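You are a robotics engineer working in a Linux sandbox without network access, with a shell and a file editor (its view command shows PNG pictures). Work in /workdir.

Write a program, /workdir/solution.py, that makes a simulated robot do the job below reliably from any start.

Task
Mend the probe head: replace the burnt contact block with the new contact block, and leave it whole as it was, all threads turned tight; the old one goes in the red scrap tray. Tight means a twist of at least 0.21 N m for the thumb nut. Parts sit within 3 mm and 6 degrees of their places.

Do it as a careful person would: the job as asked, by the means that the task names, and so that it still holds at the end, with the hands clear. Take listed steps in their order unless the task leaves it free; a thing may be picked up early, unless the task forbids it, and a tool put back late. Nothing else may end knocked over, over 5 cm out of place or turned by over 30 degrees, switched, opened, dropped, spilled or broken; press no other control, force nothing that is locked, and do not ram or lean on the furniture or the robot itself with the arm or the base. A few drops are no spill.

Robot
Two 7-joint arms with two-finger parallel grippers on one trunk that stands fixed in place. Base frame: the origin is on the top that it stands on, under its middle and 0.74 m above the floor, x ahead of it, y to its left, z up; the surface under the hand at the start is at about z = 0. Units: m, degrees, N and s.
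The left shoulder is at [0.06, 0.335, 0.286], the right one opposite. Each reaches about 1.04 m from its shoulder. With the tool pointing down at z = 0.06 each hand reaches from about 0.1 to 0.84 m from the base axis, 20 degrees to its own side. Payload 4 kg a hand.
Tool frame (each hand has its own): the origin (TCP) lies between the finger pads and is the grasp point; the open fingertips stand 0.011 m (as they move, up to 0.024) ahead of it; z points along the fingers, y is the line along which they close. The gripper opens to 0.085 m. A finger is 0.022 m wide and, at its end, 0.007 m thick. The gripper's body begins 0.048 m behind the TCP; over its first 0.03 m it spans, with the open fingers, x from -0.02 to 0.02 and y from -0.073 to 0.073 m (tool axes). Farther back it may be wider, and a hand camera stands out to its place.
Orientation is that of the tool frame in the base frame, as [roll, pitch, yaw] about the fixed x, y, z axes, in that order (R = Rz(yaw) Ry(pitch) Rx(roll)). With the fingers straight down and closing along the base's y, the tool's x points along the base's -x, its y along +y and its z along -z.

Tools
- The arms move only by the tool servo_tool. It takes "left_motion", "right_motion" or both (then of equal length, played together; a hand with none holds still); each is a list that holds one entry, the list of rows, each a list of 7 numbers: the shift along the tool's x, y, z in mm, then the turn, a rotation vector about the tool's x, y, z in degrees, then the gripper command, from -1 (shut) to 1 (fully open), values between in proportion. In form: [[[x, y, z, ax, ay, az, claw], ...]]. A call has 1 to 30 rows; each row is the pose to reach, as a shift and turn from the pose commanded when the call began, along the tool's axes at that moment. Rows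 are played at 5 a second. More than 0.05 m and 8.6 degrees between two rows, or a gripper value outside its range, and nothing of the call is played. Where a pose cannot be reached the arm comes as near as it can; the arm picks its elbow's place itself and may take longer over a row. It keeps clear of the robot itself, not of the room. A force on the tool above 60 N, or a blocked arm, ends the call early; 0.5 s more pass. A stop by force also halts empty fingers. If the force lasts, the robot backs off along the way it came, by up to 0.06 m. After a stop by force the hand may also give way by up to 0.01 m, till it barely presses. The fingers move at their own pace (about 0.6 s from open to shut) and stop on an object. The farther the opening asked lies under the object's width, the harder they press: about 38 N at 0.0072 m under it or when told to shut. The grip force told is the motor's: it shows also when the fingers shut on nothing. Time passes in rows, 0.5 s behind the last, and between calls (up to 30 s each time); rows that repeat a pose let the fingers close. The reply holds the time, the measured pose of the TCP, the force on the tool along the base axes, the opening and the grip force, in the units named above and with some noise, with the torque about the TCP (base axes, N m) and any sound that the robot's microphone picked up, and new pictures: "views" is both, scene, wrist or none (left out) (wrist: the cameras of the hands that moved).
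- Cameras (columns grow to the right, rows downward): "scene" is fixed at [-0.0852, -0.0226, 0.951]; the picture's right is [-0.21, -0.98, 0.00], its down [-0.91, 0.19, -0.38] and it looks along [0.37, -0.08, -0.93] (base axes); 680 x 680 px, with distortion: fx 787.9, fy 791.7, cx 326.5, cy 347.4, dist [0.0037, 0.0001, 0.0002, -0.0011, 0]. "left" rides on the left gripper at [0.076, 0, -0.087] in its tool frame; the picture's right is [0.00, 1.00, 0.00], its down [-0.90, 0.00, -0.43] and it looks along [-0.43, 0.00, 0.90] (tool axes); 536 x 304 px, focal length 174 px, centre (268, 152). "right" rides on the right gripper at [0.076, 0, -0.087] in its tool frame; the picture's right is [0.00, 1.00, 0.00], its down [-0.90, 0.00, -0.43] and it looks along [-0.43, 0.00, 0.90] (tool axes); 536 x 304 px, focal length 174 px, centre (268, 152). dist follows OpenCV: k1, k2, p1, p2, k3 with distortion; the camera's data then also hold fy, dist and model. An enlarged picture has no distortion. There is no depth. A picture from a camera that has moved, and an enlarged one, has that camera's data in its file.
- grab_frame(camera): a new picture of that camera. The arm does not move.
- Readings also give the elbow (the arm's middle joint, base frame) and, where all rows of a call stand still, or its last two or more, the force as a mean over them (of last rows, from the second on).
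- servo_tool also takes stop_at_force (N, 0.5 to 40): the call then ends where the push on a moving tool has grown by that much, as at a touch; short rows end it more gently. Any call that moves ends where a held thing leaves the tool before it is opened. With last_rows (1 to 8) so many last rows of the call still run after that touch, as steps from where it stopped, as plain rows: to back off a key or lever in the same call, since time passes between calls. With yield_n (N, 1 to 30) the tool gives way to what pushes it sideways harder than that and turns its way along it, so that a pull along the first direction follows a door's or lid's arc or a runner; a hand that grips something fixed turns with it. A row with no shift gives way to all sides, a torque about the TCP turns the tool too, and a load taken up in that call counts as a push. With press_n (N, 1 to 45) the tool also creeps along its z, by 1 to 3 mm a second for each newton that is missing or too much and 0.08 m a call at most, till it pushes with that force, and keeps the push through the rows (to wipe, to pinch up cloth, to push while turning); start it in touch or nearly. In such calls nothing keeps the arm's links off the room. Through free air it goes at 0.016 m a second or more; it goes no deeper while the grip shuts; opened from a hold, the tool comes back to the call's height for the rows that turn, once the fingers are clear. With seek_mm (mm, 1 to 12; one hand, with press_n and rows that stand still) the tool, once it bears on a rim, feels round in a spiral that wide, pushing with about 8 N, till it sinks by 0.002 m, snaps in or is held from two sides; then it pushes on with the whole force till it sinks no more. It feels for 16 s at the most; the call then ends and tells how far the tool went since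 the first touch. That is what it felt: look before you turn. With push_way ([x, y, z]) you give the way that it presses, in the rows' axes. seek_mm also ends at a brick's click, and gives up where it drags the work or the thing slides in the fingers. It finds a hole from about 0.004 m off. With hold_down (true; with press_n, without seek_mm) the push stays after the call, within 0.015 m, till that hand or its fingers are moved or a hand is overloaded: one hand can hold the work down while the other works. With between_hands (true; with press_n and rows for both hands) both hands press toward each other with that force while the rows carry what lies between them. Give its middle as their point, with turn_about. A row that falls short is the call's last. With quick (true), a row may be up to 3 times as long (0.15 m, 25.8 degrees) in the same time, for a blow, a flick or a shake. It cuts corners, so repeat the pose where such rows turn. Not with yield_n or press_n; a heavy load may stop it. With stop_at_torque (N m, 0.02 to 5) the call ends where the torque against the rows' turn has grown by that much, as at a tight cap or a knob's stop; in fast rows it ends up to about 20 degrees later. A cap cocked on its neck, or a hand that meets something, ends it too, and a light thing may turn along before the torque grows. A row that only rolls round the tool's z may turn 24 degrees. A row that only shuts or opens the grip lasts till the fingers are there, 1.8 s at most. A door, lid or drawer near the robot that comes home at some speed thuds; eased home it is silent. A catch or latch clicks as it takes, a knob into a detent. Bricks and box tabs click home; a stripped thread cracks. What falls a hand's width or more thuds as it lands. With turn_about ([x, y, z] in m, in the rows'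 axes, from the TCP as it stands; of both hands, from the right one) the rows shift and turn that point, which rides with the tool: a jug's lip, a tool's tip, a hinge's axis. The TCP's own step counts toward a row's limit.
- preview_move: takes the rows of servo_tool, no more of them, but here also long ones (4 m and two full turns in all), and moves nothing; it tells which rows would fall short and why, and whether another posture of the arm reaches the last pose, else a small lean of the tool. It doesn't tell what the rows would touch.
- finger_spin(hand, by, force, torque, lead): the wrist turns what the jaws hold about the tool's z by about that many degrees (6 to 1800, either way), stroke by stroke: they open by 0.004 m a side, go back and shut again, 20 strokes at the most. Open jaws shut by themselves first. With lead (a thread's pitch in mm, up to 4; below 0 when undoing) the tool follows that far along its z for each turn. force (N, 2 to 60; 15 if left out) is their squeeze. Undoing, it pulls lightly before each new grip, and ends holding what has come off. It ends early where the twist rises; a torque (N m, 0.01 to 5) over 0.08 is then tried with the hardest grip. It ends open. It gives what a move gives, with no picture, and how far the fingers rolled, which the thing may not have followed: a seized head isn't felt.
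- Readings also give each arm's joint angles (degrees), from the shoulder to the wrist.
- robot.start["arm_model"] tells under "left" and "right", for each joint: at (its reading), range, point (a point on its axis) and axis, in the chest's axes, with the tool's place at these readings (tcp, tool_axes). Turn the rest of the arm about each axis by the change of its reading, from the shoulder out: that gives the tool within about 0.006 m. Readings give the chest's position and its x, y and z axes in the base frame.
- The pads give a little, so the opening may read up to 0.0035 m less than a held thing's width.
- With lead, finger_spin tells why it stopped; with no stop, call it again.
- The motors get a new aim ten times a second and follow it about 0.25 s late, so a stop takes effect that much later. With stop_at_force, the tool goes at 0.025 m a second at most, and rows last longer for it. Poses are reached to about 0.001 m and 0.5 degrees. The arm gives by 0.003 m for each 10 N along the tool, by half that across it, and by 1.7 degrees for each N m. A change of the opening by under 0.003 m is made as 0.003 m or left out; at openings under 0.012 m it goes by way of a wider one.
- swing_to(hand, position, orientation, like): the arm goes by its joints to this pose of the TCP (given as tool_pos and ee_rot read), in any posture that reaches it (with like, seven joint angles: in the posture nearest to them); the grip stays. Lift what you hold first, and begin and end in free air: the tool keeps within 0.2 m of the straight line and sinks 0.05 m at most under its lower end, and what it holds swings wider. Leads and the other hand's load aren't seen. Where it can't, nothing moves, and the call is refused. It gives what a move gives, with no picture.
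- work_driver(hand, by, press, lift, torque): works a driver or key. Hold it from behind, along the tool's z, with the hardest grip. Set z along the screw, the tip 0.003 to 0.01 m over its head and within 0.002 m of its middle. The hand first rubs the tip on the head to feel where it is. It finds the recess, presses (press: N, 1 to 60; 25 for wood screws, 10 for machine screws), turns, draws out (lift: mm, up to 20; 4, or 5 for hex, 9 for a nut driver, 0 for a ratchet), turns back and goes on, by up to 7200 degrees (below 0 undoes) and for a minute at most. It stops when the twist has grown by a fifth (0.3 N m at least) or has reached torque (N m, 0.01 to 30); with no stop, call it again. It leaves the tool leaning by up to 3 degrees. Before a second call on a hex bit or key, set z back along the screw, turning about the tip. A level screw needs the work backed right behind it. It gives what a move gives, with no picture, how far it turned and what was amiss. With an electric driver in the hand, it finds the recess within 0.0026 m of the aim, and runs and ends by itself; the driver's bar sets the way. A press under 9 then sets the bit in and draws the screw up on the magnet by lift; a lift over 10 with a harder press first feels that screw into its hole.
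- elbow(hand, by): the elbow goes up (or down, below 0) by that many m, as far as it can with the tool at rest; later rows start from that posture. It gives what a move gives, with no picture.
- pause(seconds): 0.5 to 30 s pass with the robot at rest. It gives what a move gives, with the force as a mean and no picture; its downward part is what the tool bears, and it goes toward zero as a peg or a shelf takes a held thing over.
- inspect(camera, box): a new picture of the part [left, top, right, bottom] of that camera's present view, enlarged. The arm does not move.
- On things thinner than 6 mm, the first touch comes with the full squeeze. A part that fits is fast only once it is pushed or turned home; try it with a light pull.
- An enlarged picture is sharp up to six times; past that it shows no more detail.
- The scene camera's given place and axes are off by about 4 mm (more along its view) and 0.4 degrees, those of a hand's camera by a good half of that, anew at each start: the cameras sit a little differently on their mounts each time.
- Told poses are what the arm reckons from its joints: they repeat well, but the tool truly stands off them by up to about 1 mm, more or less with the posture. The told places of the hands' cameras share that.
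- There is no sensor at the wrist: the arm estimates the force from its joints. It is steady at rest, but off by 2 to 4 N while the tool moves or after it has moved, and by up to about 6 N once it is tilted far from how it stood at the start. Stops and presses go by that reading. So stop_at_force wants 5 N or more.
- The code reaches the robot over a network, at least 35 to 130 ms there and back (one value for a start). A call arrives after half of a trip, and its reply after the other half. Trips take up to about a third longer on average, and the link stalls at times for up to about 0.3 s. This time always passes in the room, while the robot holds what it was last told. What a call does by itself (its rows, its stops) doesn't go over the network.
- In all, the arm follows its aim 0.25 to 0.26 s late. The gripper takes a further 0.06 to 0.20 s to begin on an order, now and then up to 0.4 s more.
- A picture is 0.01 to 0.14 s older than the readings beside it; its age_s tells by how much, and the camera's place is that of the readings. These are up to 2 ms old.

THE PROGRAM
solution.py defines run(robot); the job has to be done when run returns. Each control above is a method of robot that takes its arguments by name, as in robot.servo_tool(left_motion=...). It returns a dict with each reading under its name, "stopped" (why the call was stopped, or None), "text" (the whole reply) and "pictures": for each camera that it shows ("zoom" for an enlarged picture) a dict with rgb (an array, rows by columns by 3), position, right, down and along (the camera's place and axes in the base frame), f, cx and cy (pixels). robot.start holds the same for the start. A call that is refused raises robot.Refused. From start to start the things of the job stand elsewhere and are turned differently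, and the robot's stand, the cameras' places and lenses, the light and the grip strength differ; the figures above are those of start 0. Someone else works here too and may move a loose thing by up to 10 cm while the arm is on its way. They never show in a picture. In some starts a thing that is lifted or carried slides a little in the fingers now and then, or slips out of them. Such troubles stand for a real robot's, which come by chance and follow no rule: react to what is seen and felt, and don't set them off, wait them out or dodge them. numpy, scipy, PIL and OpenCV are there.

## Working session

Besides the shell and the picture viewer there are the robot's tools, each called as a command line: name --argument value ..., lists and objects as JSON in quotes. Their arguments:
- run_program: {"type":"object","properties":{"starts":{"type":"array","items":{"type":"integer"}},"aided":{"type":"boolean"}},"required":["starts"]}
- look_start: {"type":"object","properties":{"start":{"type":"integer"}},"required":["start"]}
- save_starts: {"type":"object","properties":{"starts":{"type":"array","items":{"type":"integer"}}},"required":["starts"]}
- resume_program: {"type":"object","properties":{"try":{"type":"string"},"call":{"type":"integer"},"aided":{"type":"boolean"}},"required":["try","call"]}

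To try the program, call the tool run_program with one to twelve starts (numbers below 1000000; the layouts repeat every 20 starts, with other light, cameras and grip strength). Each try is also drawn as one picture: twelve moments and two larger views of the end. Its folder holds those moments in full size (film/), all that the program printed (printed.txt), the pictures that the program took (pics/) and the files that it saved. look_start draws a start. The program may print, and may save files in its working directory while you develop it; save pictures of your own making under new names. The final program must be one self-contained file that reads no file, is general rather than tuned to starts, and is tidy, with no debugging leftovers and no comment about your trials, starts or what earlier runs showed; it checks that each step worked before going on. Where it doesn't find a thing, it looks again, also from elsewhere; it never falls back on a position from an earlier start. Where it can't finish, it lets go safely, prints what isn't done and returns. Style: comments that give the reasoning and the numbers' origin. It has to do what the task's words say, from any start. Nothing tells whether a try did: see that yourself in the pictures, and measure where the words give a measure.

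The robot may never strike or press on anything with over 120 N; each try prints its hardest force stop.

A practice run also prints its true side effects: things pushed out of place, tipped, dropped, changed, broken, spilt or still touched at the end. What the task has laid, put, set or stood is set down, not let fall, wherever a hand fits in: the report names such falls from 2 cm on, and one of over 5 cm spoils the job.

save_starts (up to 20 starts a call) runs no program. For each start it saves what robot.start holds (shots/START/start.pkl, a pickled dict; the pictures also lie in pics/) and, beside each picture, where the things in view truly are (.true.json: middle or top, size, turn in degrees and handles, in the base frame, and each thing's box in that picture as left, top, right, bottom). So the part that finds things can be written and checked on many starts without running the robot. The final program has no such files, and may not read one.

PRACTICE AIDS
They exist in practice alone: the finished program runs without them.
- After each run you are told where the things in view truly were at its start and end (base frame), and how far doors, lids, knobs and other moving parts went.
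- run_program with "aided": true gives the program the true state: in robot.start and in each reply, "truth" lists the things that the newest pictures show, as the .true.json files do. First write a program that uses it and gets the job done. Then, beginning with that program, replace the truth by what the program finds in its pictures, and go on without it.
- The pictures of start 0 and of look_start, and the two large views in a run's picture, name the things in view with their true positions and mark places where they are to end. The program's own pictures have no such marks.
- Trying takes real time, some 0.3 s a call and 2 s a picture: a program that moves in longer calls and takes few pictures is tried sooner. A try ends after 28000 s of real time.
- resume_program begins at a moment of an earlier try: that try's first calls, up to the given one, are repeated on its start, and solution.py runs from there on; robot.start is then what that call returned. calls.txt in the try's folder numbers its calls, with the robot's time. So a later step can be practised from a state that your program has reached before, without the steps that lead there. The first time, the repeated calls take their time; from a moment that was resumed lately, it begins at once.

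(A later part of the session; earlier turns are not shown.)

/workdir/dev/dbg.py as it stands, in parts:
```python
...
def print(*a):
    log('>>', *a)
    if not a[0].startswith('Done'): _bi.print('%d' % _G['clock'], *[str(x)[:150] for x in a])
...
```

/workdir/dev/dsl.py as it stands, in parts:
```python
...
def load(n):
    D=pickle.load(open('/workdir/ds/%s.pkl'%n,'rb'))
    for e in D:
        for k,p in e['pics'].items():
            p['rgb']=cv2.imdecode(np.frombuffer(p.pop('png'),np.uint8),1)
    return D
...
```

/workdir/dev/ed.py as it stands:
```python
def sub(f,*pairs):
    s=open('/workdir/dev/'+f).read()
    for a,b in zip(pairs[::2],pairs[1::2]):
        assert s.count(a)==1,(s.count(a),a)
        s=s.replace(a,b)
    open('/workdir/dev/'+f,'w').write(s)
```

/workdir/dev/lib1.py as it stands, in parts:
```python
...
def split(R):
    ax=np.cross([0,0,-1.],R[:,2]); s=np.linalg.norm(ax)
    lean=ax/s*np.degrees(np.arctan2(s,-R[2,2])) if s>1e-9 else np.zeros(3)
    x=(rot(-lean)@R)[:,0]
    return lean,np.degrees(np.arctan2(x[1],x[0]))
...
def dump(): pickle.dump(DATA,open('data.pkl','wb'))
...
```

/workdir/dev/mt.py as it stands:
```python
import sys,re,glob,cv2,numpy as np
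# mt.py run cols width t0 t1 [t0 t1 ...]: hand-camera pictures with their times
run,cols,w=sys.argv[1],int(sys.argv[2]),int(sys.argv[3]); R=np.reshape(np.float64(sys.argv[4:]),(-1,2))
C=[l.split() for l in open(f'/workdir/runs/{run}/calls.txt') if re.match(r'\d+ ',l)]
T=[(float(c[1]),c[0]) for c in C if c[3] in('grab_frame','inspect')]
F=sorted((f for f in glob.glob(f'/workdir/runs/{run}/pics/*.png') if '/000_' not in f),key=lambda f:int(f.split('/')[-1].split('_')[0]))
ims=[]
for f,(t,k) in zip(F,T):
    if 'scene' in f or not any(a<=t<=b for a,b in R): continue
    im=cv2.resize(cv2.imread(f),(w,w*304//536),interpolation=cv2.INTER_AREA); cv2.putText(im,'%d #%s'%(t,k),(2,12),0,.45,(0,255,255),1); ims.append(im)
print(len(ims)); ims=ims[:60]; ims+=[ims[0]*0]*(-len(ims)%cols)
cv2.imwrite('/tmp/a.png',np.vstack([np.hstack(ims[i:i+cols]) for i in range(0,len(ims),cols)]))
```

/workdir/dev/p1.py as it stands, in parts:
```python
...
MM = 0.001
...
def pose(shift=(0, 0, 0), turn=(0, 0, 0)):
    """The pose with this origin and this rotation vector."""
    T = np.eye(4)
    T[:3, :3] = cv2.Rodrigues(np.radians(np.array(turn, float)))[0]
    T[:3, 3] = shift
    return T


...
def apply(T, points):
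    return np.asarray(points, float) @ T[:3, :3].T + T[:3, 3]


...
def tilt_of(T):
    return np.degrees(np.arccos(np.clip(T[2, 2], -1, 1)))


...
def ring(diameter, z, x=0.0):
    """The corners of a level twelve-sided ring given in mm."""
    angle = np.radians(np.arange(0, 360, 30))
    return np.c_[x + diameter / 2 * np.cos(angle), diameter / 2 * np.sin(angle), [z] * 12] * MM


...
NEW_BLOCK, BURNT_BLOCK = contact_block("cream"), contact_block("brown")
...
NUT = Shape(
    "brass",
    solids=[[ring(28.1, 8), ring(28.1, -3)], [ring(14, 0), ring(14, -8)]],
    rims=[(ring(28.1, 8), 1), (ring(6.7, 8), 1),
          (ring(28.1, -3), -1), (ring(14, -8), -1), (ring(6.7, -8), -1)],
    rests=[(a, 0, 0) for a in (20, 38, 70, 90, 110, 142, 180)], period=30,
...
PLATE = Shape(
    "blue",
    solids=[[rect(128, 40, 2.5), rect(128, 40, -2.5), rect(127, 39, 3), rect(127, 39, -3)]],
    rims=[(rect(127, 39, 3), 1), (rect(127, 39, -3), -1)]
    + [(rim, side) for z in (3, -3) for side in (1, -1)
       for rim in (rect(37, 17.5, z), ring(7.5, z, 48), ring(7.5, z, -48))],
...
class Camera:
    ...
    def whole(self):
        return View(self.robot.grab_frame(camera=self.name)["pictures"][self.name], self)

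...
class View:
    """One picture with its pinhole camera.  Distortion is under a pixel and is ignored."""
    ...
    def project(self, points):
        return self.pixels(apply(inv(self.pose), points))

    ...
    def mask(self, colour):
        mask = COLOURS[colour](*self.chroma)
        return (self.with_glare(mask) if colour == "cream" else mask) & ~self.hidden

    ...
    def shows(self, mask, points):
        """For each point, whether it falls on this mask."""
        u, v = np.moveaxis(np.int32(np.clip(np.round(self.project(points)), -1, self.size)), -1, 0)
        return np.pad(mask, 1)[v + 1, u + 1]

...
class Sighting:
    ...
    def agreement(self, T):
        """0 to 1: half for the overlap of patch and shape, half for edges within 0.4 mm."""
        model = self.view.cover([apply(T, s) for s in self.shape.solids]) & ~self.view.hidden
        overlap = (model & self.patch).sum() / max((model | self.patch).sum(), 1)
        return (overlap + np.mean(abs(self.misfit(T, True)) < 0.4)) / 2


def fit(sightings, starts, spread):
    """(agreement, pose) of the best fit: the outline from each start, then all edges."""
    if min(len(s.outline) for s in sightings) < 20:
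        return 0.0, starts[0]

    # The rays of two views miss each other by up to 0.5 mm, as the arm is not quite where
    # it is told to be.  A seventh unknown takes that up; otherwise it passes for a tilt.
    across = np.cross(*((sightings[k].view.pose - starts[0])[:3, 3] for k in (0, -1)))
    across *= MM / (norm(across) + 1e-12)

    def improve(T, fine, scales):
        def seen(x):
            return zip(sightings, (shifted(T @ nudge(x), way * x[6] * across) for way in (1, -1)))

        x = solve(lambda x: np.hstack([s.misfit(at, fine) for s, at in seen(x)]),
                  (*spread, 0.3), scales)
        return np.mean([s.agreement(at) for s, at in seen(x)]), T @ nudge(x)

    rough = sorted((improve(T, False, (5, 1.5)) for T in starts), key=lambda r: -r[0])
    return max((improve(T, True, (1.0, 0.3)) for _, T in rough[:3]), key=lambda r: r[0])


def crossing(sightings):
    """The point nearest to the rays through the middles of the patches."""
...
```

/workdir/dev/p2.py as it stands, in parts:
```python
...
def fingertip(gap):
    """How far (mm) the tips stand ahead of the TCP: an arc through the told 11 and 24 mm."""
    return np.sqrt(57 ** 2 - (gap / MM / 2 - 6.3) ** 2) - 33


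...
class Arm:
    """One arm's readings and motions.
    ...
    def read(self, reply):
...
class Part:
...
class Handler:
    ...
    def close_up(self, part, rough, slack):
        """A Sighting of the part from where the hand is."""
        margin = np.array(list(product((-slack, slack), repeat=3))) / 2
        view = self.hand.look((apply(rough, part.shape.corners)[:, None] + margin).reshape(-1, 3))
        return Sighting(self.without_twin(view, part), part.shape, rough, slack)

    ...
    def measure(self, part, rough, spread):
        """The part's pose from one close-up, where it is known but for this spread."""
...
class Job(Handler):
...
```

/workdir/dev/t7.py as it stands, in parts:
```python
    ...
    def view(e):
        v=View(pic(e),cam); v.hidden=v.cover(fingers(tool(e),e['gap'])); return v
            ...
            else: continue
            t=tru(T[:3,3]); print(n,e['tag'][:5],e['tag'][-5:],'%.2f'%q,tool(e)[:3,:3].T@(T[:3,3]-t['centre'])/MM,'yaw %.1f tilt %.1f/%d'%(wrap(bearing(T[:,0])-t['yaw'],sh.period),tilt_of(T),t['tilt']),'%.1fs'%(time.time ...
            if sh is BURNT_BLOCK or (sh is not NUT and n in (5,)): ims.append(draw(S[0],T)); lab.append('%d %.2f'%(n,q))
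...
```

View /tmp/a.png

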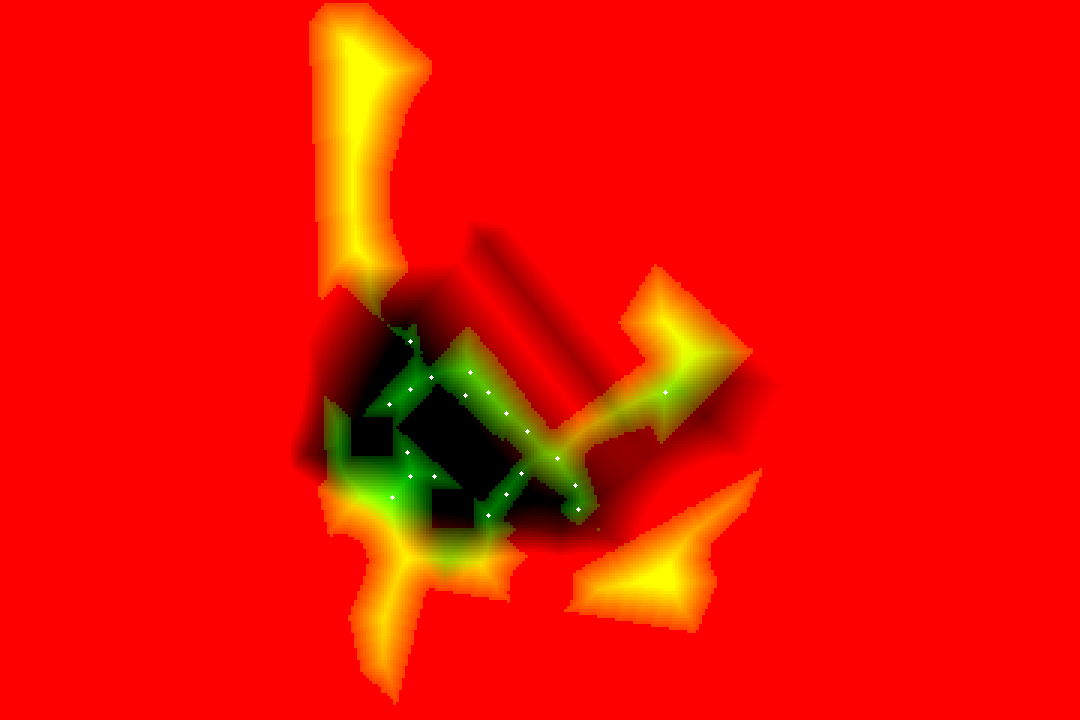

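```bash
cd /workdir && grep -h -A12 "PICK clamp plate w 0.04 " runs/*/log.txt | grep closed | awk '{print $3}' | sort -n | uniq -c | head -40; cat runs/046_start211/printed.txt | head -12; grep -l "no room" runs/*/printed.txt; cat runs/048_start2006/printed.txt
```

```text
      1 0.0116
      1 0.0281
     36 0.0399
    100 0.04
     20 0.0401
      4 0.0402
      2 0.0403
      1 0.0404
Done: find the probe head
Done: find the new block
Done: take off the first thumb nut
Done: take off the second thumb nut
  the jaws missed the clamp plate
Done: take off the clamp plate
Done: put the burnt block in the tray
  stopped in row 5 (right hand): the held thing left the tool; the commanded pose is now the measured one
Done: fit the new block
  the jaws missed the clamp plate
  there is no room to lay the clamp plate down
Done: fit the clamp plate
runs/027_start116/printed.txt
runs/046_start211/printed.txt
runs/048_start2001/printed.txt
Done: find the probe head
Done: find the new block
Done: take off the first thumb nut
Done: take off the second thumb nut
Done: take off the clamp plate
Done: put the burnt block in the tray
  the new block sits askew in the fingers
  the new block does not go home
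Done: fit the new block
Done: fit the clamp plate
Done: screw on the first thumb nut
Done: screw on the second thumb nut
Done: turn both nuts tight
Done: check the result
```

```bash
cd /workdir/dev && python mt.py 048_start2006 6 300 560 720
```

```text
36
```

View /tmp/a.png

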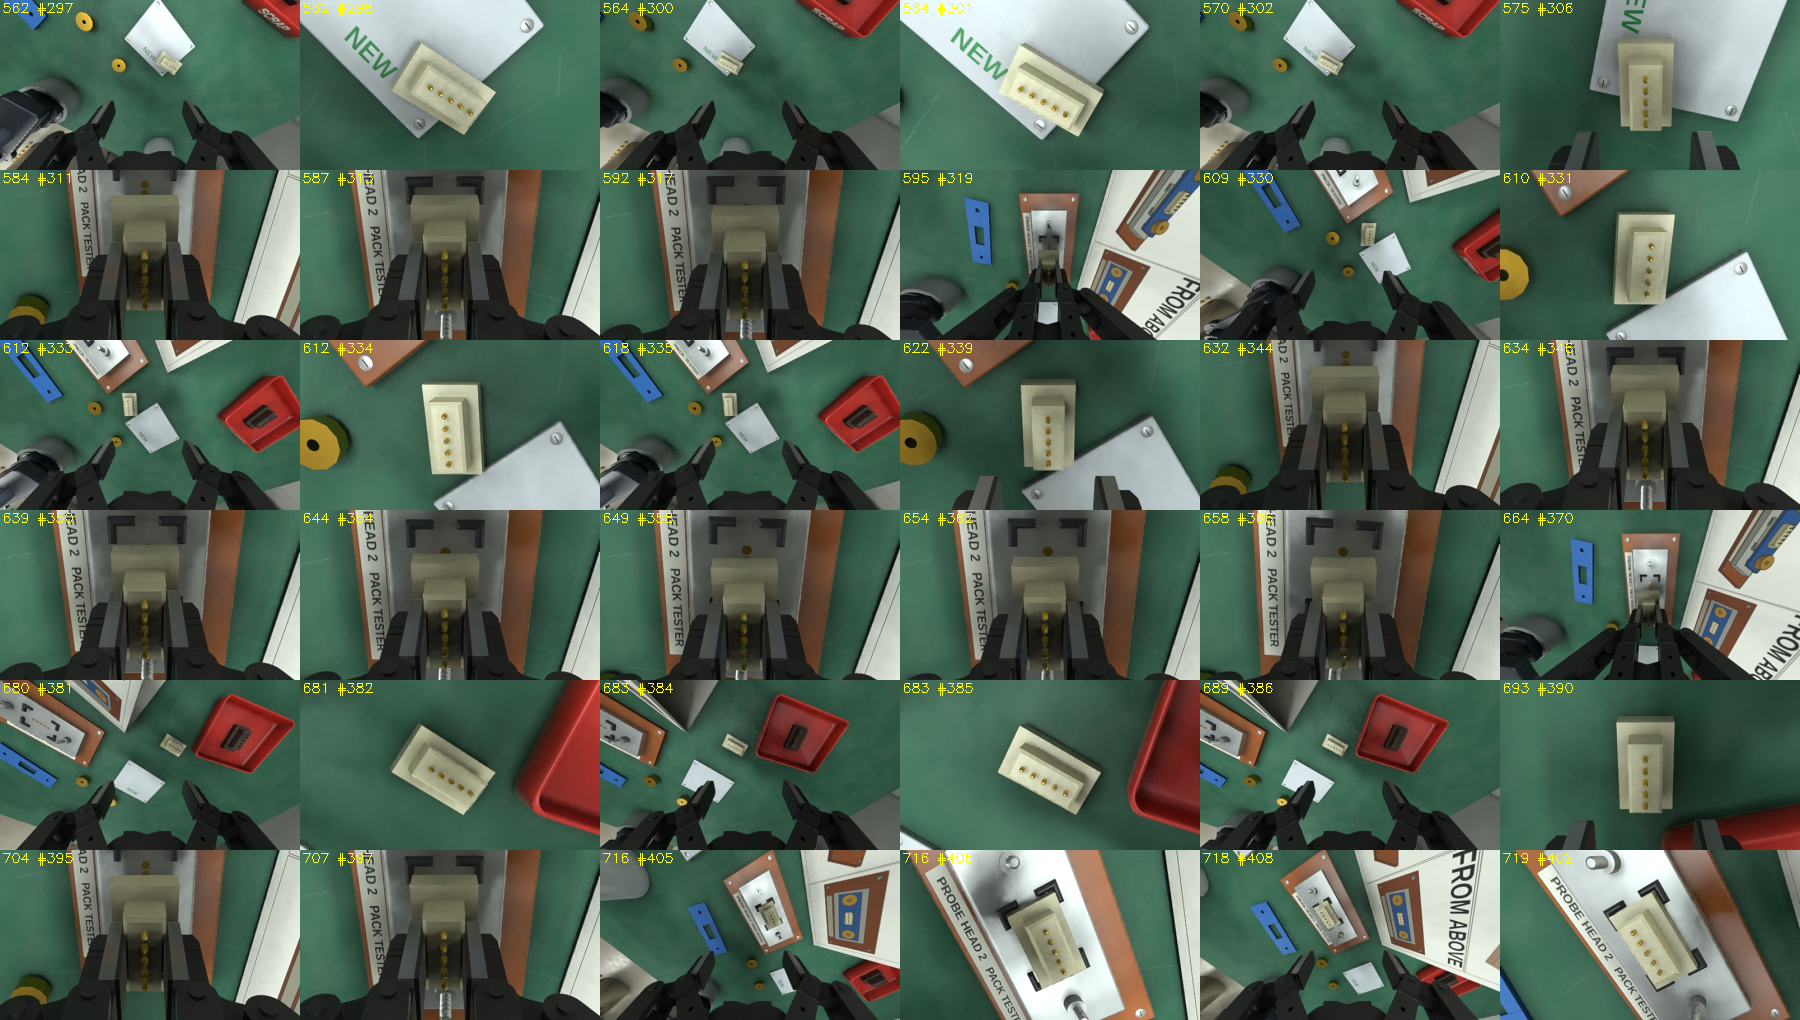

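save_starts --starts '[2006]'

```text
shots/2006: start.pkl, pics/000_scene.true.json, pics/000_right.true.json, pics/000_left.true.json
```

```bash
cd /workdir/dev && cat > t39.py <<'EOF'
import sys,pickle,json,glob,re
exec(open('p1.py').read()+open('p2.py').read())
np.set_printoptions(precision=1,suppress=True)
run='048_start2006'
def pic(f):
    d=json.load(open(f[:-4]+'.json')); d['rgb']=cv2.imread(f)[...,::-1].copy(); return d
C=[l.split() for l in open(f'/workdir/runs/{run}/calls.txt') if re.match(r'\d+ ',l)]
K=[int(c[0]) for c in C if c[3] in('grab_frame','inspect')]
F=sorted((f for f in glob.glob(f'/workdir/runs/{run}/pics/*.png') if '/000_' not in f),key=lambda f:int(f.split('/')[-1].split('_')[0]))
F=dict(zip(K,F)); P={}
class R:
    start=pickle.load(open('../shots/2006/start.pkl','rb')); Refused=KeyError
    def inspect(s,camera,box): return {'pictures':P}
j=Job(R()); j.hand,j.other=j.main,j.hand; j.hand.gap=0.016
_fit=fit; LL=[]
def fit(S,st,sp):
    r=_fit(S,st,sp); LL.append((r,S[0])); return r
ims=[]
for seq in ((311,313,317),(344,346,350,354,358,362),(395,397)):
    hold=pose((0,0,(fingertip(0.016)-5.5+4)*MM),(180,0,0))
    for k in seq:
        P['zoom']=pic(F[k]); v=View(P['zoom'],j.hand.camera); j.hand.pose=v.pose@inv(j.hand.mount); LL.clear()
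        T=j.measure(j.new,j.hand.pose@hold,(1.5,1.5,5,1.5,1.5,10)); hold=inv(j.hand.pose)@T
        print(k,'tool',j.hand.pose[:3,3]/MM,'tilt %.1f'%tilt_of(j.hand.pose),'hold',hold[:3,3]/MM,'%.1f'%tilt_of(hold),' '.join('%.2f/%d'%(q,180-tilt_of(inv(j.hand.pose)@t)) for (q,t),_ in LL))
        s=LL[0][1]; im=s.view.rgb.copy(); im[s.view.hidden]=im[s.view.hidden]//2+np.uint8([30,0,30])
        cv2.drawContours(im,cv2.findContours(np.uint8(s.patch),cv2.RETR_LIST,1)[0],-1,(0,255,255))
        for S in s.shape.solids: cv2.polylines(im,[cv2.convexHull(np.int32(s.view.project(apply(T,S))*16))],True,(255,0,255),1,cv2.LINE_AA,4)
        for p in s.edges: im[int(round(p[1])),int(round(p[0]))]=(255,0,0)
        cv2.putText(im,str(k),(150,14),0,.5,(255,255,0)); ims.append(cv2.resize(im[:,140:400],None,fx=1.5,fy=1.5))
ims+=[ims[0]*0]*(-len(ims)%4)
cv2.imwrite('/tmp/a.png',np.vstack([np.hstack(ims[i:i+4]) for i in range(0,len(ims),4)])[...,::-1])
EOF
python t39.py
```

```text
311 tool [281.1 146.1 109.2] tilt 180.0 hold [-0.8 -1.9 23.5] 179.2 0.68/0 0.60/17 0.50/18 0.57/18 0.56/27 0.47/27 0.56/18 0.54/25 0.42/28
313 tool [280.8 145.9  76.1] tilt 179.5 hold [ 3.6 -2.  24.2] 178.9 0.54/1 0.52/19 0.54/19 0.49/18 0.39/27 0.46/26 0.50/19 0.40/26 0.47/26
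317 tool [280.7 140.7  76.8] tilt 179.3 hold [ 4.9 -2.1 28.6] 161.6 0.56/0 0.52/20 0.61/18 0.46/19 0.49/27 0.52/27 0.45/18 0.47/28 0.53/27
344 tool [280.5 146.4 109.3] tilt 180.0 hold [-0.9 -1.9 22.6] 178.7 0.67/1 0.57/18 0.52/17 0.57/20 0.55/26 0.45/27 0.56/19 0.50/26 0.43/26
346 tool [280.5 145.6  74.2] tilt 178.8 hold [ 3.4 -1.9 23.6] 179.1 0.54/0 0.55/17 0.52/17 0.52/20 0.41/27 0.48/25 0.50/18 0.40/28 0.46/25
350 tool [280.4 140.7  75.3] tilt 179.7 hold [ 7.2 -2.1 24.7] 177.4 0.57/2 0.54/19 0.60/18 0.52/18 0.48/28 0.52/26 0.54/17 0.46/27 0.53/28
354 tool [281.7 137.   75.9] tilt 177.1 hold [ 9.4 -2.1 23.4] 177.6 0.54/2 0.51/22 0.51/18 0.55/18 0.53/29 0.52/25 0.53/16 0.50/29 0.50/25
358 tool [281.8 133.8  76.3] tilt 177.4 hold [ 9.4 -2.  23.3] 177.5 0.53/2 0.52/22 0.55/18 0.47/20 0.53/29 0.46/26 0.48/20 0.53/29 0.48/26
362 tool [280.9 134.4  74.6] tilt 176.8 hold [ 9.9 -2.4 23.9] 176.1 0.52/3 0.50/22 0.50/18 0.49/19 0.52/29 0.48/25 0.49/19 0.52/29 0.48/26
395 tool [280.8 146.4 109.4] tilt 180.0 hold [-0.6 -1.9 22.7] 179.3 0.70/0 0.59/20 0.51/18 0.58/18 0.56/27 0.46/27 0.56/18 0.55/26 0.44/26
397 tool [280.5 145.2  75.1] tilt 179.7 hold [-0.3 -2.  22.3] 178.5 0.62/1 0.54/19 0.57/17 0.51/19 0.49/26 0.48/26 0.53/19 0.44/26 0.49/26
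```

View /tmp/a.png

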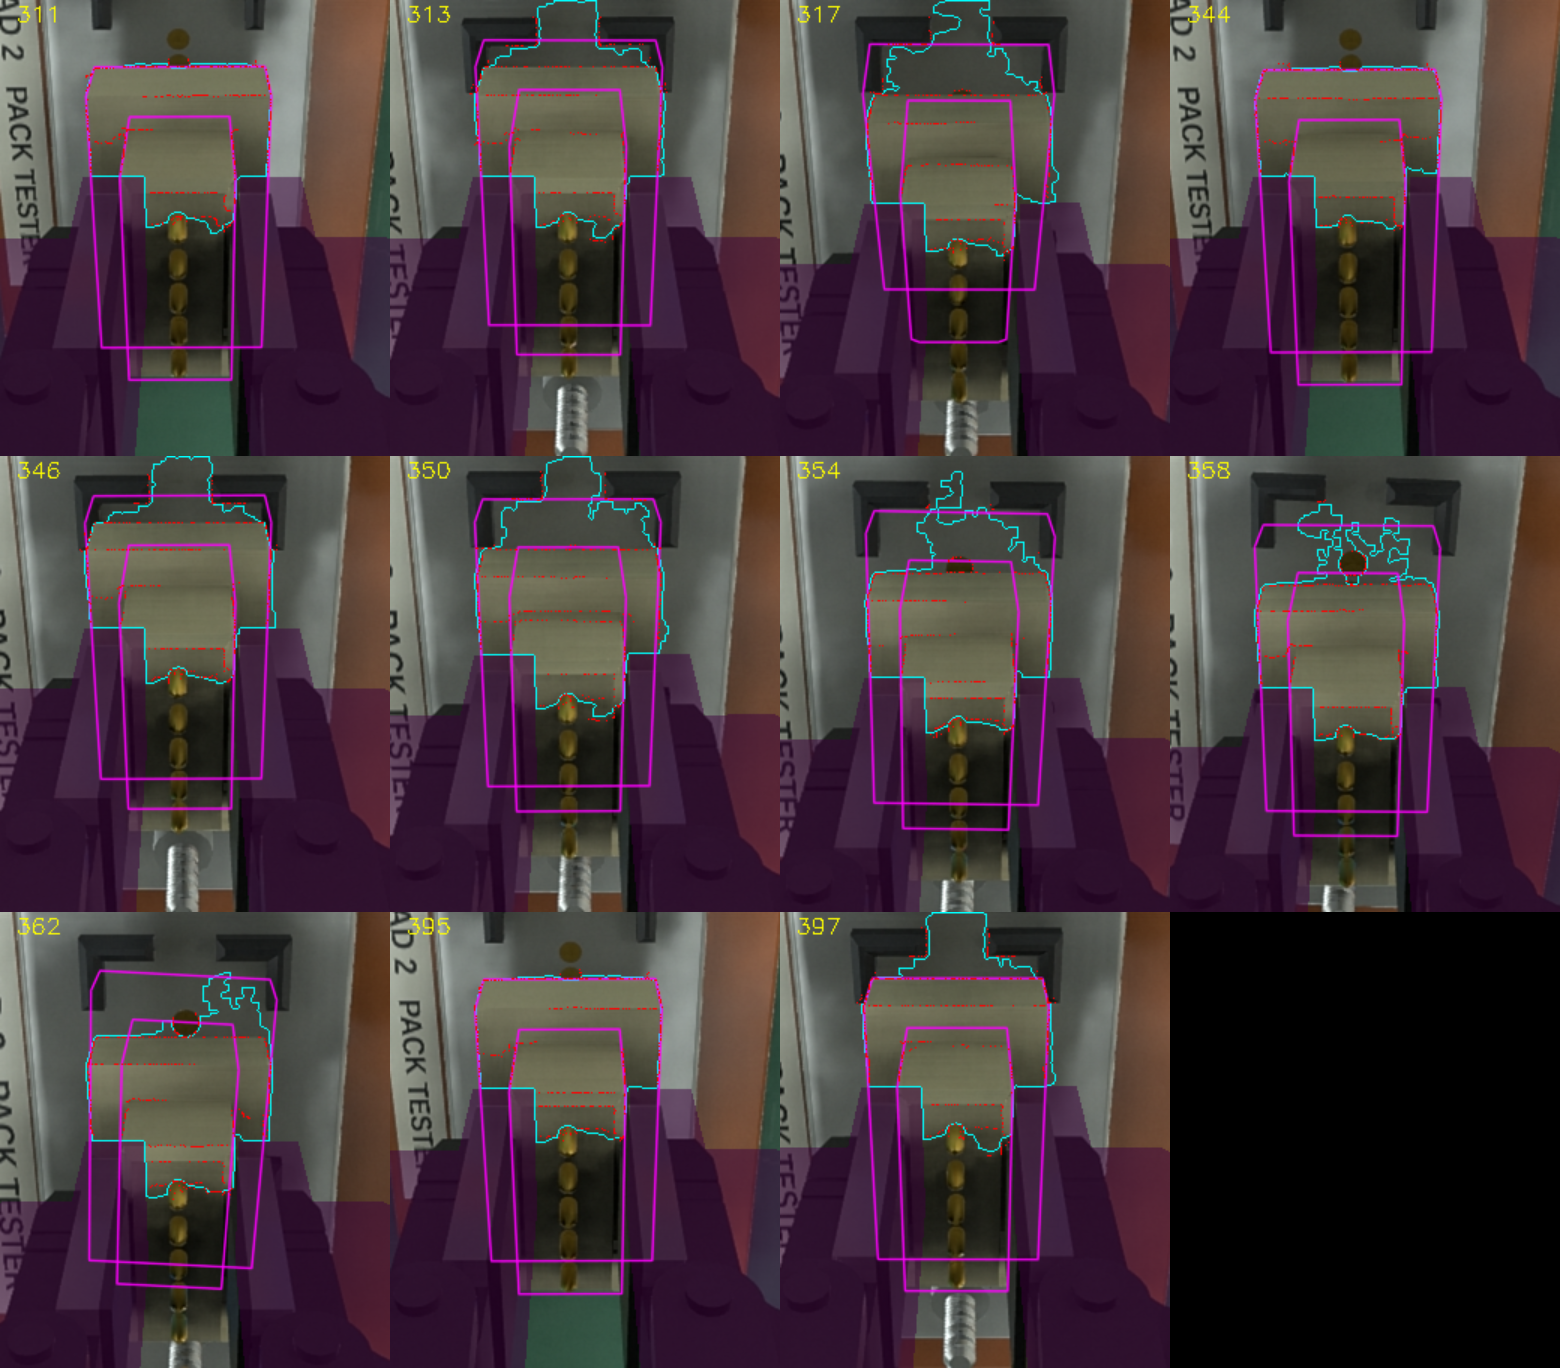

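```bash
cd /workdir && for r in runs/038* runs/039* runs/046* runs/047* runs/048*; do n=${r##*start}; [ -f shots/$n/start.pkl ] || echo -n "$n, "; done; echo; ls runs/*/fits.pkl | wc -l; nproc
```

```text
83, 88, 200, 201, 202, 207, 210, 212, 213, 214, 216, 218, 219, 1000, 1002, 1003, 1004, 1006, 1010, 1012, 1014, 1015, 1017, 1018, 1031, 2005, 2007, 2008, 2009, 2011, 2013, 2016, 2017, 2019, 2020, 
81
2
```

save_starts --starts '[83,88,200,201,202,207,210,212,213,214,216,218,219,1000,1002,1003,1004,1006]'

```text
shots/83: start.pkl, pics/000_scene.true.json, pics/000_right.true.json, pics/000_left.true.json
shots/88: start.pkl, pics/000_scene.true.json, pics/000_right.true.json, pics/000_left.true.json
shots/200: start.pkl, pics/000_scene.true.json, pics/000_right.true.json, pics/000_left.true.json
shots/201: start.pkl, pics/000_scene.true.json, pics/000_right.true.json, pics/000_left.true.json
shots/202: start.pkl, pics/000_scene.true.json, pics/000_right.true.json, pics/000_left.true.json
shots/207: start.pkl, pics/000_scene.true.json, pics/000_right.true.json, pics/000_left.true.json
shots/210: start.pkl, pics/000_scene.true.json, pics/000_right.true.json, pics/000_left.true.json
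shots/212: start.pkl, pics/000_scene.true.json, pics/000_right.true.json, pics/000_left.true.json
shots/213: start.pkl, pics/000_scene.true.json, pics/000_right.true.json, pics/000_left.true.json
shots/214: start.pkl, pics/000_scene.true.json, pics/000_right.true.json, pics/000_left.true.json
shots/216: start.pkl, pics/000_scene.true.json, pics/000_right.true.json, pics/000_left.true.json
shots/218: start.pkl, pics/000_scene.true.json, pics/000_right.true.json, pics/000_left.true.json
shots/219: start.pkl, pics/000_scene.true.json, pics/000_right.true.json, pics/000_left.true.json
shots/1000: start.pkl, pics/000_scene.true.json, pics/000_right.true.json, pics/000_left.true.json
shots/1002: start.pkl, pics/000_scene.true.json, pics/000_right.true.json, pics/000_left.true.json
shots/1003: start.pkl, pics/000_scene.true.json, pics/000_right.true.json, pics/000_left.true.json
shots/1004: start.pkl, pics/000_scene.true.json, pics/000_right.true.json, pics/000_left.true.json
shots/1006: start.pkl, pics/000_scene.true.json, pics/000_right.true.json, pics/000_left.true.json
```

save_starts --starts '[1010,1012,1014,1015,1017,1018,1031,2005,2007,2008,2009,2011,2013,2016,2017,2019,2020]'

```text
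shots/1010: start.pkl, pics/000_scene.true.json, pics/000_right.true.json, pics/000_left.true.json
shots/1012: start.pkl, pics/000_scene.true.json, pics/000_right.true.json, pics/000_left.true.json
shots/1014: start.pkl, pics/000_scene.true.json, pics/000_right.true.json, pics/000_left.true.json
shots/1015: start.pkl, pics/000_scene.true.json, pics/000_right.true.json, pics/000_left.true.json
shots/1017: start.pkl, pics/000_scene.true.json, pics/000_right.true.json, pics/000_left.true.json
shots/1018: start.pkl, pics/000_scene.true.json, pics/000_right.true.json, pics/000_left.true.json
shots/1031: start.pkl, pics/000_scene.true.json, pics/000_right.true.json, pics/000_left.true.json
shots/2005: start.pkl, pics/000_scene.true.json, pics/000_right.true.json, pics/000_left.true.json
shots/2007: start.pkl, pics/000_scene.true.json, pics/000_right.true.json, pics/000_left.true.json
shots/2008: start.pkl, pics/000_scene.true.json, pics/000_right.true.json, pics/000_left.true.json
shots/2009: start.pkl, pics/000_scene.true.json, pics/000_right.true.json, pics/000_left.true.json
shots/2011: start.pkl, pics/000_scene.true.json, pics/000_right.true.json, pics/000_left.true.json
shots/2013: start.pkl, pics/000_scene.true.json, pics/000_right.true.json, pics/000_left.true.json
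shots/2016: start.pkl, pics/000_scene.true.json, pics/000_right.true.json, pics/000_left.true.json
shots/2017: start.pkl, pics/000_scene.true.json, pics/000_right.true.json, pics/000_left.true.json
shots/2019: start.pkl, pics/000_scene.true.json, pics/000_right.true.json, pics/000_left.true.json
shots/2020: start.pkl, pics/000_scene.true.json, pics/000_right.true.json, pics/000_left.true.json
```

```bash
cd /workdir/dev && cp p1.py p1_v6.py && cp p2.py p2_v6.py && cat > t40.py <<'EOF'
# collect the in-hand picture sequences of all runs that have a saved start
import sys,pickle,json,glob,re,os
exec(open('p1.py').read()+open('p2.py').read())
def pic(f):
    d=json.load(open(f[:-4]+'.json')); d['rgb']=cv2.imread(f)[...,::-1].copy(); return d
out=[]
for r in sorted(sum((glob.glob(f'/workdir/runs/{k}_*') for k in sys.argv[1:]),[])):
    n=r.split('start')[1]; S=pickle.load(open(f'../shots/{n}/start.pkl','rb'))
    C=[l.split() for l in open(r+'/calls.txt') if re.match(r'\d+ ',l)]
    K=[int(c[0]) for c in C if c[3] in('grab_frame','inspect')]
    F=sorted((f for f in glob.glob(r+'/pics/*.png') if '/000_' not in f),key=lambda f:int(f.split('/')[-1].split('_')[0]))
    if len(F)!=len(K): print(r,len(F),len(K))
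    F=dict(zip(K,F)); s=''.join(c[3][0] if c[3]!='swing_to' else 'e' for c in C); k0=int(C[0][0])
    for m in re.finditer(r'gp+[se]+i[se]{4,}(i(s{1,2}i)(s{3,6}i)*)',s):
        if m.start()+k0 not in F: continue
        side=F[m.start()+k0].split('_')[-1][:-4]
        ks=[i+k0 for i in range(m.start(1),m.end(1)) if s[i]=='i' and i+k0 in F]
        class R: start=S
        a=Arm(R,side); V=[View(pic(F[k]),a.camera) for k in ks]; Z=[(v.pose@inv(a.mount))[2,3] for v in V]
        if len(V)<2: continue
        T=V[0].pose@inv(a.mount)
        if Z[0]<0.1 and V[0].shows(V[0].mask('blue'),apply(T,[(x,y,0.016) for x in(.025,.03,.035,.04,0.0) for y in(-.012,.012)])).mean()>.5 and not V[0].shows(V[0].mask('brass'),apply(T,ring(18,10))).mean()>.4: part='plate'
        elif Z[0]<0.1: part='nut'
        else: part='new'
        keep=ks[:2]
        for k,z in zip(ks[2:],Z[2:]):
            if abs(z-Z[1])>0.006: break
            keep.append(k)
        out.append((r.split('/')[-1],side,part,[(k,F[k]) for k in keep]))
pickle.dump(out,open('/tmp/inhand.pkl','wb'))
from collections import Counter
print(Counter((o[2],len(o[3])) for o in out))
print([(o[0],o[2],len(o[3])) for o in out if len(o[3])>2])
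EOF
python t40.py 038 039 046 047 048
```

```text
Counter({('nut', 2): 117, ('plate', 2): 59, ('new', 2): 57, ('new', 3): 2, ('new', 7): 1})
[('039_start200', 'new', 3), ('048_start2006', 'new', 3), ('048_start2006', 'new', 7)]
```

```bash
cd /workdir/dev && cat > t41.py <<'EOF'
# replay the in-hand measurements: t41.py p1 p2 out [part]
import os; os.environ['OMP_NUM_THREADS']=os.environ['OPENBLAS_NUM_THREADS']='1'
import sys,pickle,json
exec(open(sys.argv[1]).read()+open(sys.argv[2]).read())
cv2.setNumThreads(1)
def pic(f):
    d=json.load(open(f[:-4]+'.json')); d['rgb']=cv2.imread(f)[...,::-1].copy(); return d
P={}; res=[]
for run,side,name,fr in pickle.load(open('/tmp/inhand.pkl','rb')):
    if len(sys.argv)>4 and name not in sys.argv[4:]: continue
    class R:
        start=pickle.load(open('../shots/%s/start.pkl'%run.split('start')[1],'rb')); Refused=KeyError
        def inspect(s,camera,box): return {'pictures':P}
    j=Job.__new__(Job); j.hand=Arm(R(),side); j.nuts=[]
    sh,w,z={'new':(NEW_BLOCK,.016,fingertip(.016)-1.5),'plate':(PLATE,.04,fingertip(.04)-5.5),'nut':(NUT,.027,fingertip(.027)-6)}[name]
    part=Part(name,sh); j.hand.gap=w; hold=pose((0,0,z*MM),(180,0,0)); H=[(0,hold,0)]
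    for k,f in fr:
        P['zoom']=pic(f); v=View(P['zoom'],j.hand.camera); j.hand.pose=v.pose@inv(j.hand.mount)
        try: T=j.measure(part,j.hand.pose@hold,(1.5,1.5,5,1.5,1.5,10))
        except Trouble: H.append((k,hold,0)); continue
        hold=inv(j.hand.pose)@T; H.append((k,hold,j.close_up(part,T,0.015).agreement(T)))
    res.append((run,name,H))
pickle.dump(res,open(sys.argv[3],'wb'))
EOF
cat > t42.py <<'EOF'
import sys,pickle
exec(open('p1.py').read())
np.set_printoptions(precision=1,suppress=True)
for f in sys.argv[1:]:
    R=pickle.load(open(f,'rb')); print('==',f)
    for name in ('new','plate','nut'):
        r=[x for x in R if x[1]==name]
        if not r: continue
        d=np.array([(H[2][1]-H[1][1])[:3,3]/MM for _,_,H in r]); q=np.array([[H[1][2],H[2][2]] for _,_,H in r])
        print(name,len(r),'median |d|',np.median(abs(d),0),'p90',np.percentile(abs(d),90,axis=0),'q min %.2f %.2f med %.2f %.2f'%(*q.min(0),*np.median(q,0)))
        for run,_,H in r:
            if len(H)>3 or norm((H[2][1]-H[1][1])[:2,3])>0.0008 or min(tilt_of(h[1]) for h in H)<176:
                print('  ',run,' | '.join('%d %s %.0f %.2f'%(k,h[:3,3]/MM,180-tilt_of(h),q) for k,h,q in H[1:]))
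EOF
python - <<'EOF'
from ed import sub
sub('p1.py','''    rough = sorted((improve(T, False, (5, 1.5)) for T in starts), key=lambda r: -r[0])
    return max((improve(T, True, (1.0, 0.3)) for _, T in rough[:3]), key=lambda r: r[0])
''','''    rough = sorted((improve(T, False, (5, 1.5)) for T in starts), key=lambda r: -r[0])
    # Where the patch spills onto ground of like colour, its outline leads a good start astray.
    close = [starts[0], *(T for _, T in rough[:3])]
    return max((improve(T, True, (1.0, 0.3)) for T in close), key=lambda r: r[0])
''')
EOF
time (python t41.py p1_v6.py p2_v6.py /tmp/old.pkl & python t41.py p1.py p2.py /tmp/new.pkl; wait); python t42.py /tmp/old.pkl /tmp/new.pkl
```

```text
== /tmp/old.pkl
new 60 median |d| [0.2 0.1 0.4] p90 [0.3 0.1 0.7] q min 0.00 0.00 med 0.67 0.67
   039_start200 346 [-3.4 -2.  11.5] 20 0.47 | 348 [-0.  -0.5 16.7] 23 0.52 | 352 [ 2.3  0.8 20.2] 42 0.53
   047_start1000 345 [ 0.   0.  22.5] 0 0.00 | 347 [-1.1 -0.4 18.7] 21 0.41
   048_start2006 311 [-0.8 -1.9 23.5] 1 0.68 | 313 [ 3.6 -2.  24.2] 1 0.54 | 317 [ 4.9 -2.1 28.6] 18 0.61
   048_start2006 344 [-0.9 -1.9 22.6] 1 0.67 | 346 [ 3.4 -1.9 23.6] 1 0.54 | 350 [ 7.2 -2.1 24.7] 3 0.57 | 354 [ 9.4 -2.1 23.4] 2 0.54 | 358 [ 9.4 -2.  23.3] 3 0.53 | 362 [ 9.9 -2.4 23.9] 4 0.52 | 366 [ 9.8 -2.4 23.2] 6 0.53
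plate 59 median |d| [0.2 0.1 0.4] p90 [0.7 0.3 1.3] q min 0.73 0.71 med 0.81 0.79
   039_start216 350 [-0.6 -1.3 18. ] 1 0.77 | 352 [-1.5 -1.  17.9] 2 0.75
   039_start219 349 [ 0.1 -0.6 21. ] 1 0.77 | 351 [-1.  -0.7 21.3] 1 0.77
   046_start625 348 [-3.1  1.6 20. ] 1 0.81 | 350 [-4.5  1.6 20.1] 2 0.76
   046_start688 349 [-0.6 -3.8 19.2] 1 0.80 | 351 [-1.7 -4.  20.3] 1 0.77
   046_start707 352 [-1.8  1.1 19.7] 1 0.77 | 354 [-3.   1.4 20.2] 2 0.78
nut 117 median |d| [0.  0.  0.1] p90 [0.1 0.  0.2] q min 0.66 0.63 med 0.90 0.89
== /tmp/new.pkl
new 60 median |d| [0.2 0.1 0.3] p90 [0.3 0.1 0.6] q min 0.00 0.00 med 0.67 0.67
   039_start200 346 [-3.4 -2.  11.5] 20 0.47 | 348 [-0.  -0.5 16.7] 23 0.52 | 352 [ 2.3  0.8 20.2] 42 0.53
   048_start2006 311 [-0.8 -1.9 23.5] 1 0.68 | 313 [-0.6 -2.  23.1] 1 0.59 | 317 [-0.8 -2.  23.5] 1 0.57
   048_start2006 344 [-0.9 -1.9 22.5] 1 0.67 | 346 [-0.8 -2.  22.4] 1 0.61 | 350 [-0.9 -2.  22.7] 2 0.56 | 354 [-1.  -2.  22.6] 1 0.63 | 358 [-0.9 -2.  22.4] 2 0.61 | 362 [-0.9 -2.  22.4] 2 0.64 | 366 [-0.9 -2.  22.6] 1 0.63
plate 59 median |d| [0.1 0.1 0.4] p90 [0.4 0.2 1.3] q min 0.73 0.73 med 0.81 0.80
   038_start535 366 [-0.2 -0.1 20.4] 1 0.81 | 368 [-1.4  0.1 22.1] 0 0.81
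   046_start688 349 [-0.6 -3.8 19.2] 1 0.80 | 351 [-1.7 -4.  20.3] 1 0.77
nut 117 median |d| [0.1 0.  0.1] p90 [0.1 0.  0.2] q min 0.66 0.63 med 0.90 0.89
real	8m40.927s
user	15m29.649s
sys	0m2.388s
```

```bash
cd /workdir/dev && python - <<'EOF'
import pickle,cv2,numpy as np
ims=[]
for run,side,name,fr in pickle.load(open('/tmp/inhand.pkl','rb')):
    if run in('039_start200','047_start1000') and name!='nut':
        for k,f in fr:
            im=cv2.resize(cv2.imread(f),(400,227)); cv2.putText(im,f'{run} {name} {k}',(2,14),0,.5,(0,255,255)); ims.append(im)
ims+=[ims[0]*0]*(-len(ims)%4)
cv2.imwrite('/tmp/a.png',np.vstack([np.hstack(ims[i:i+4]) for i in range(0,len(ims),4)]))
EOF
grep -v Done ../runs/039_start200/printed.txt ../runs/047_start1000/printed.txt
```

```text
../runs/039_start200/printed.txt:  stopped in row 8 (left hand): the held thing left the tool; the commanded pose is now the measured one
../runs/039_start200/printed.txt:  stopped in row 5 (left hand): the held thing left the tool; the commanded pose is now the measured one
../runs/039_start200/printed.txt:  stopped in row 6 (left hand): the held thing left the tool; the commanded pose is now the measured one
../runs/047_start1000/printed.txt:  stopped in row 18 (left hand): the held thing left the tool; the commanded pose is now the measured one
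```

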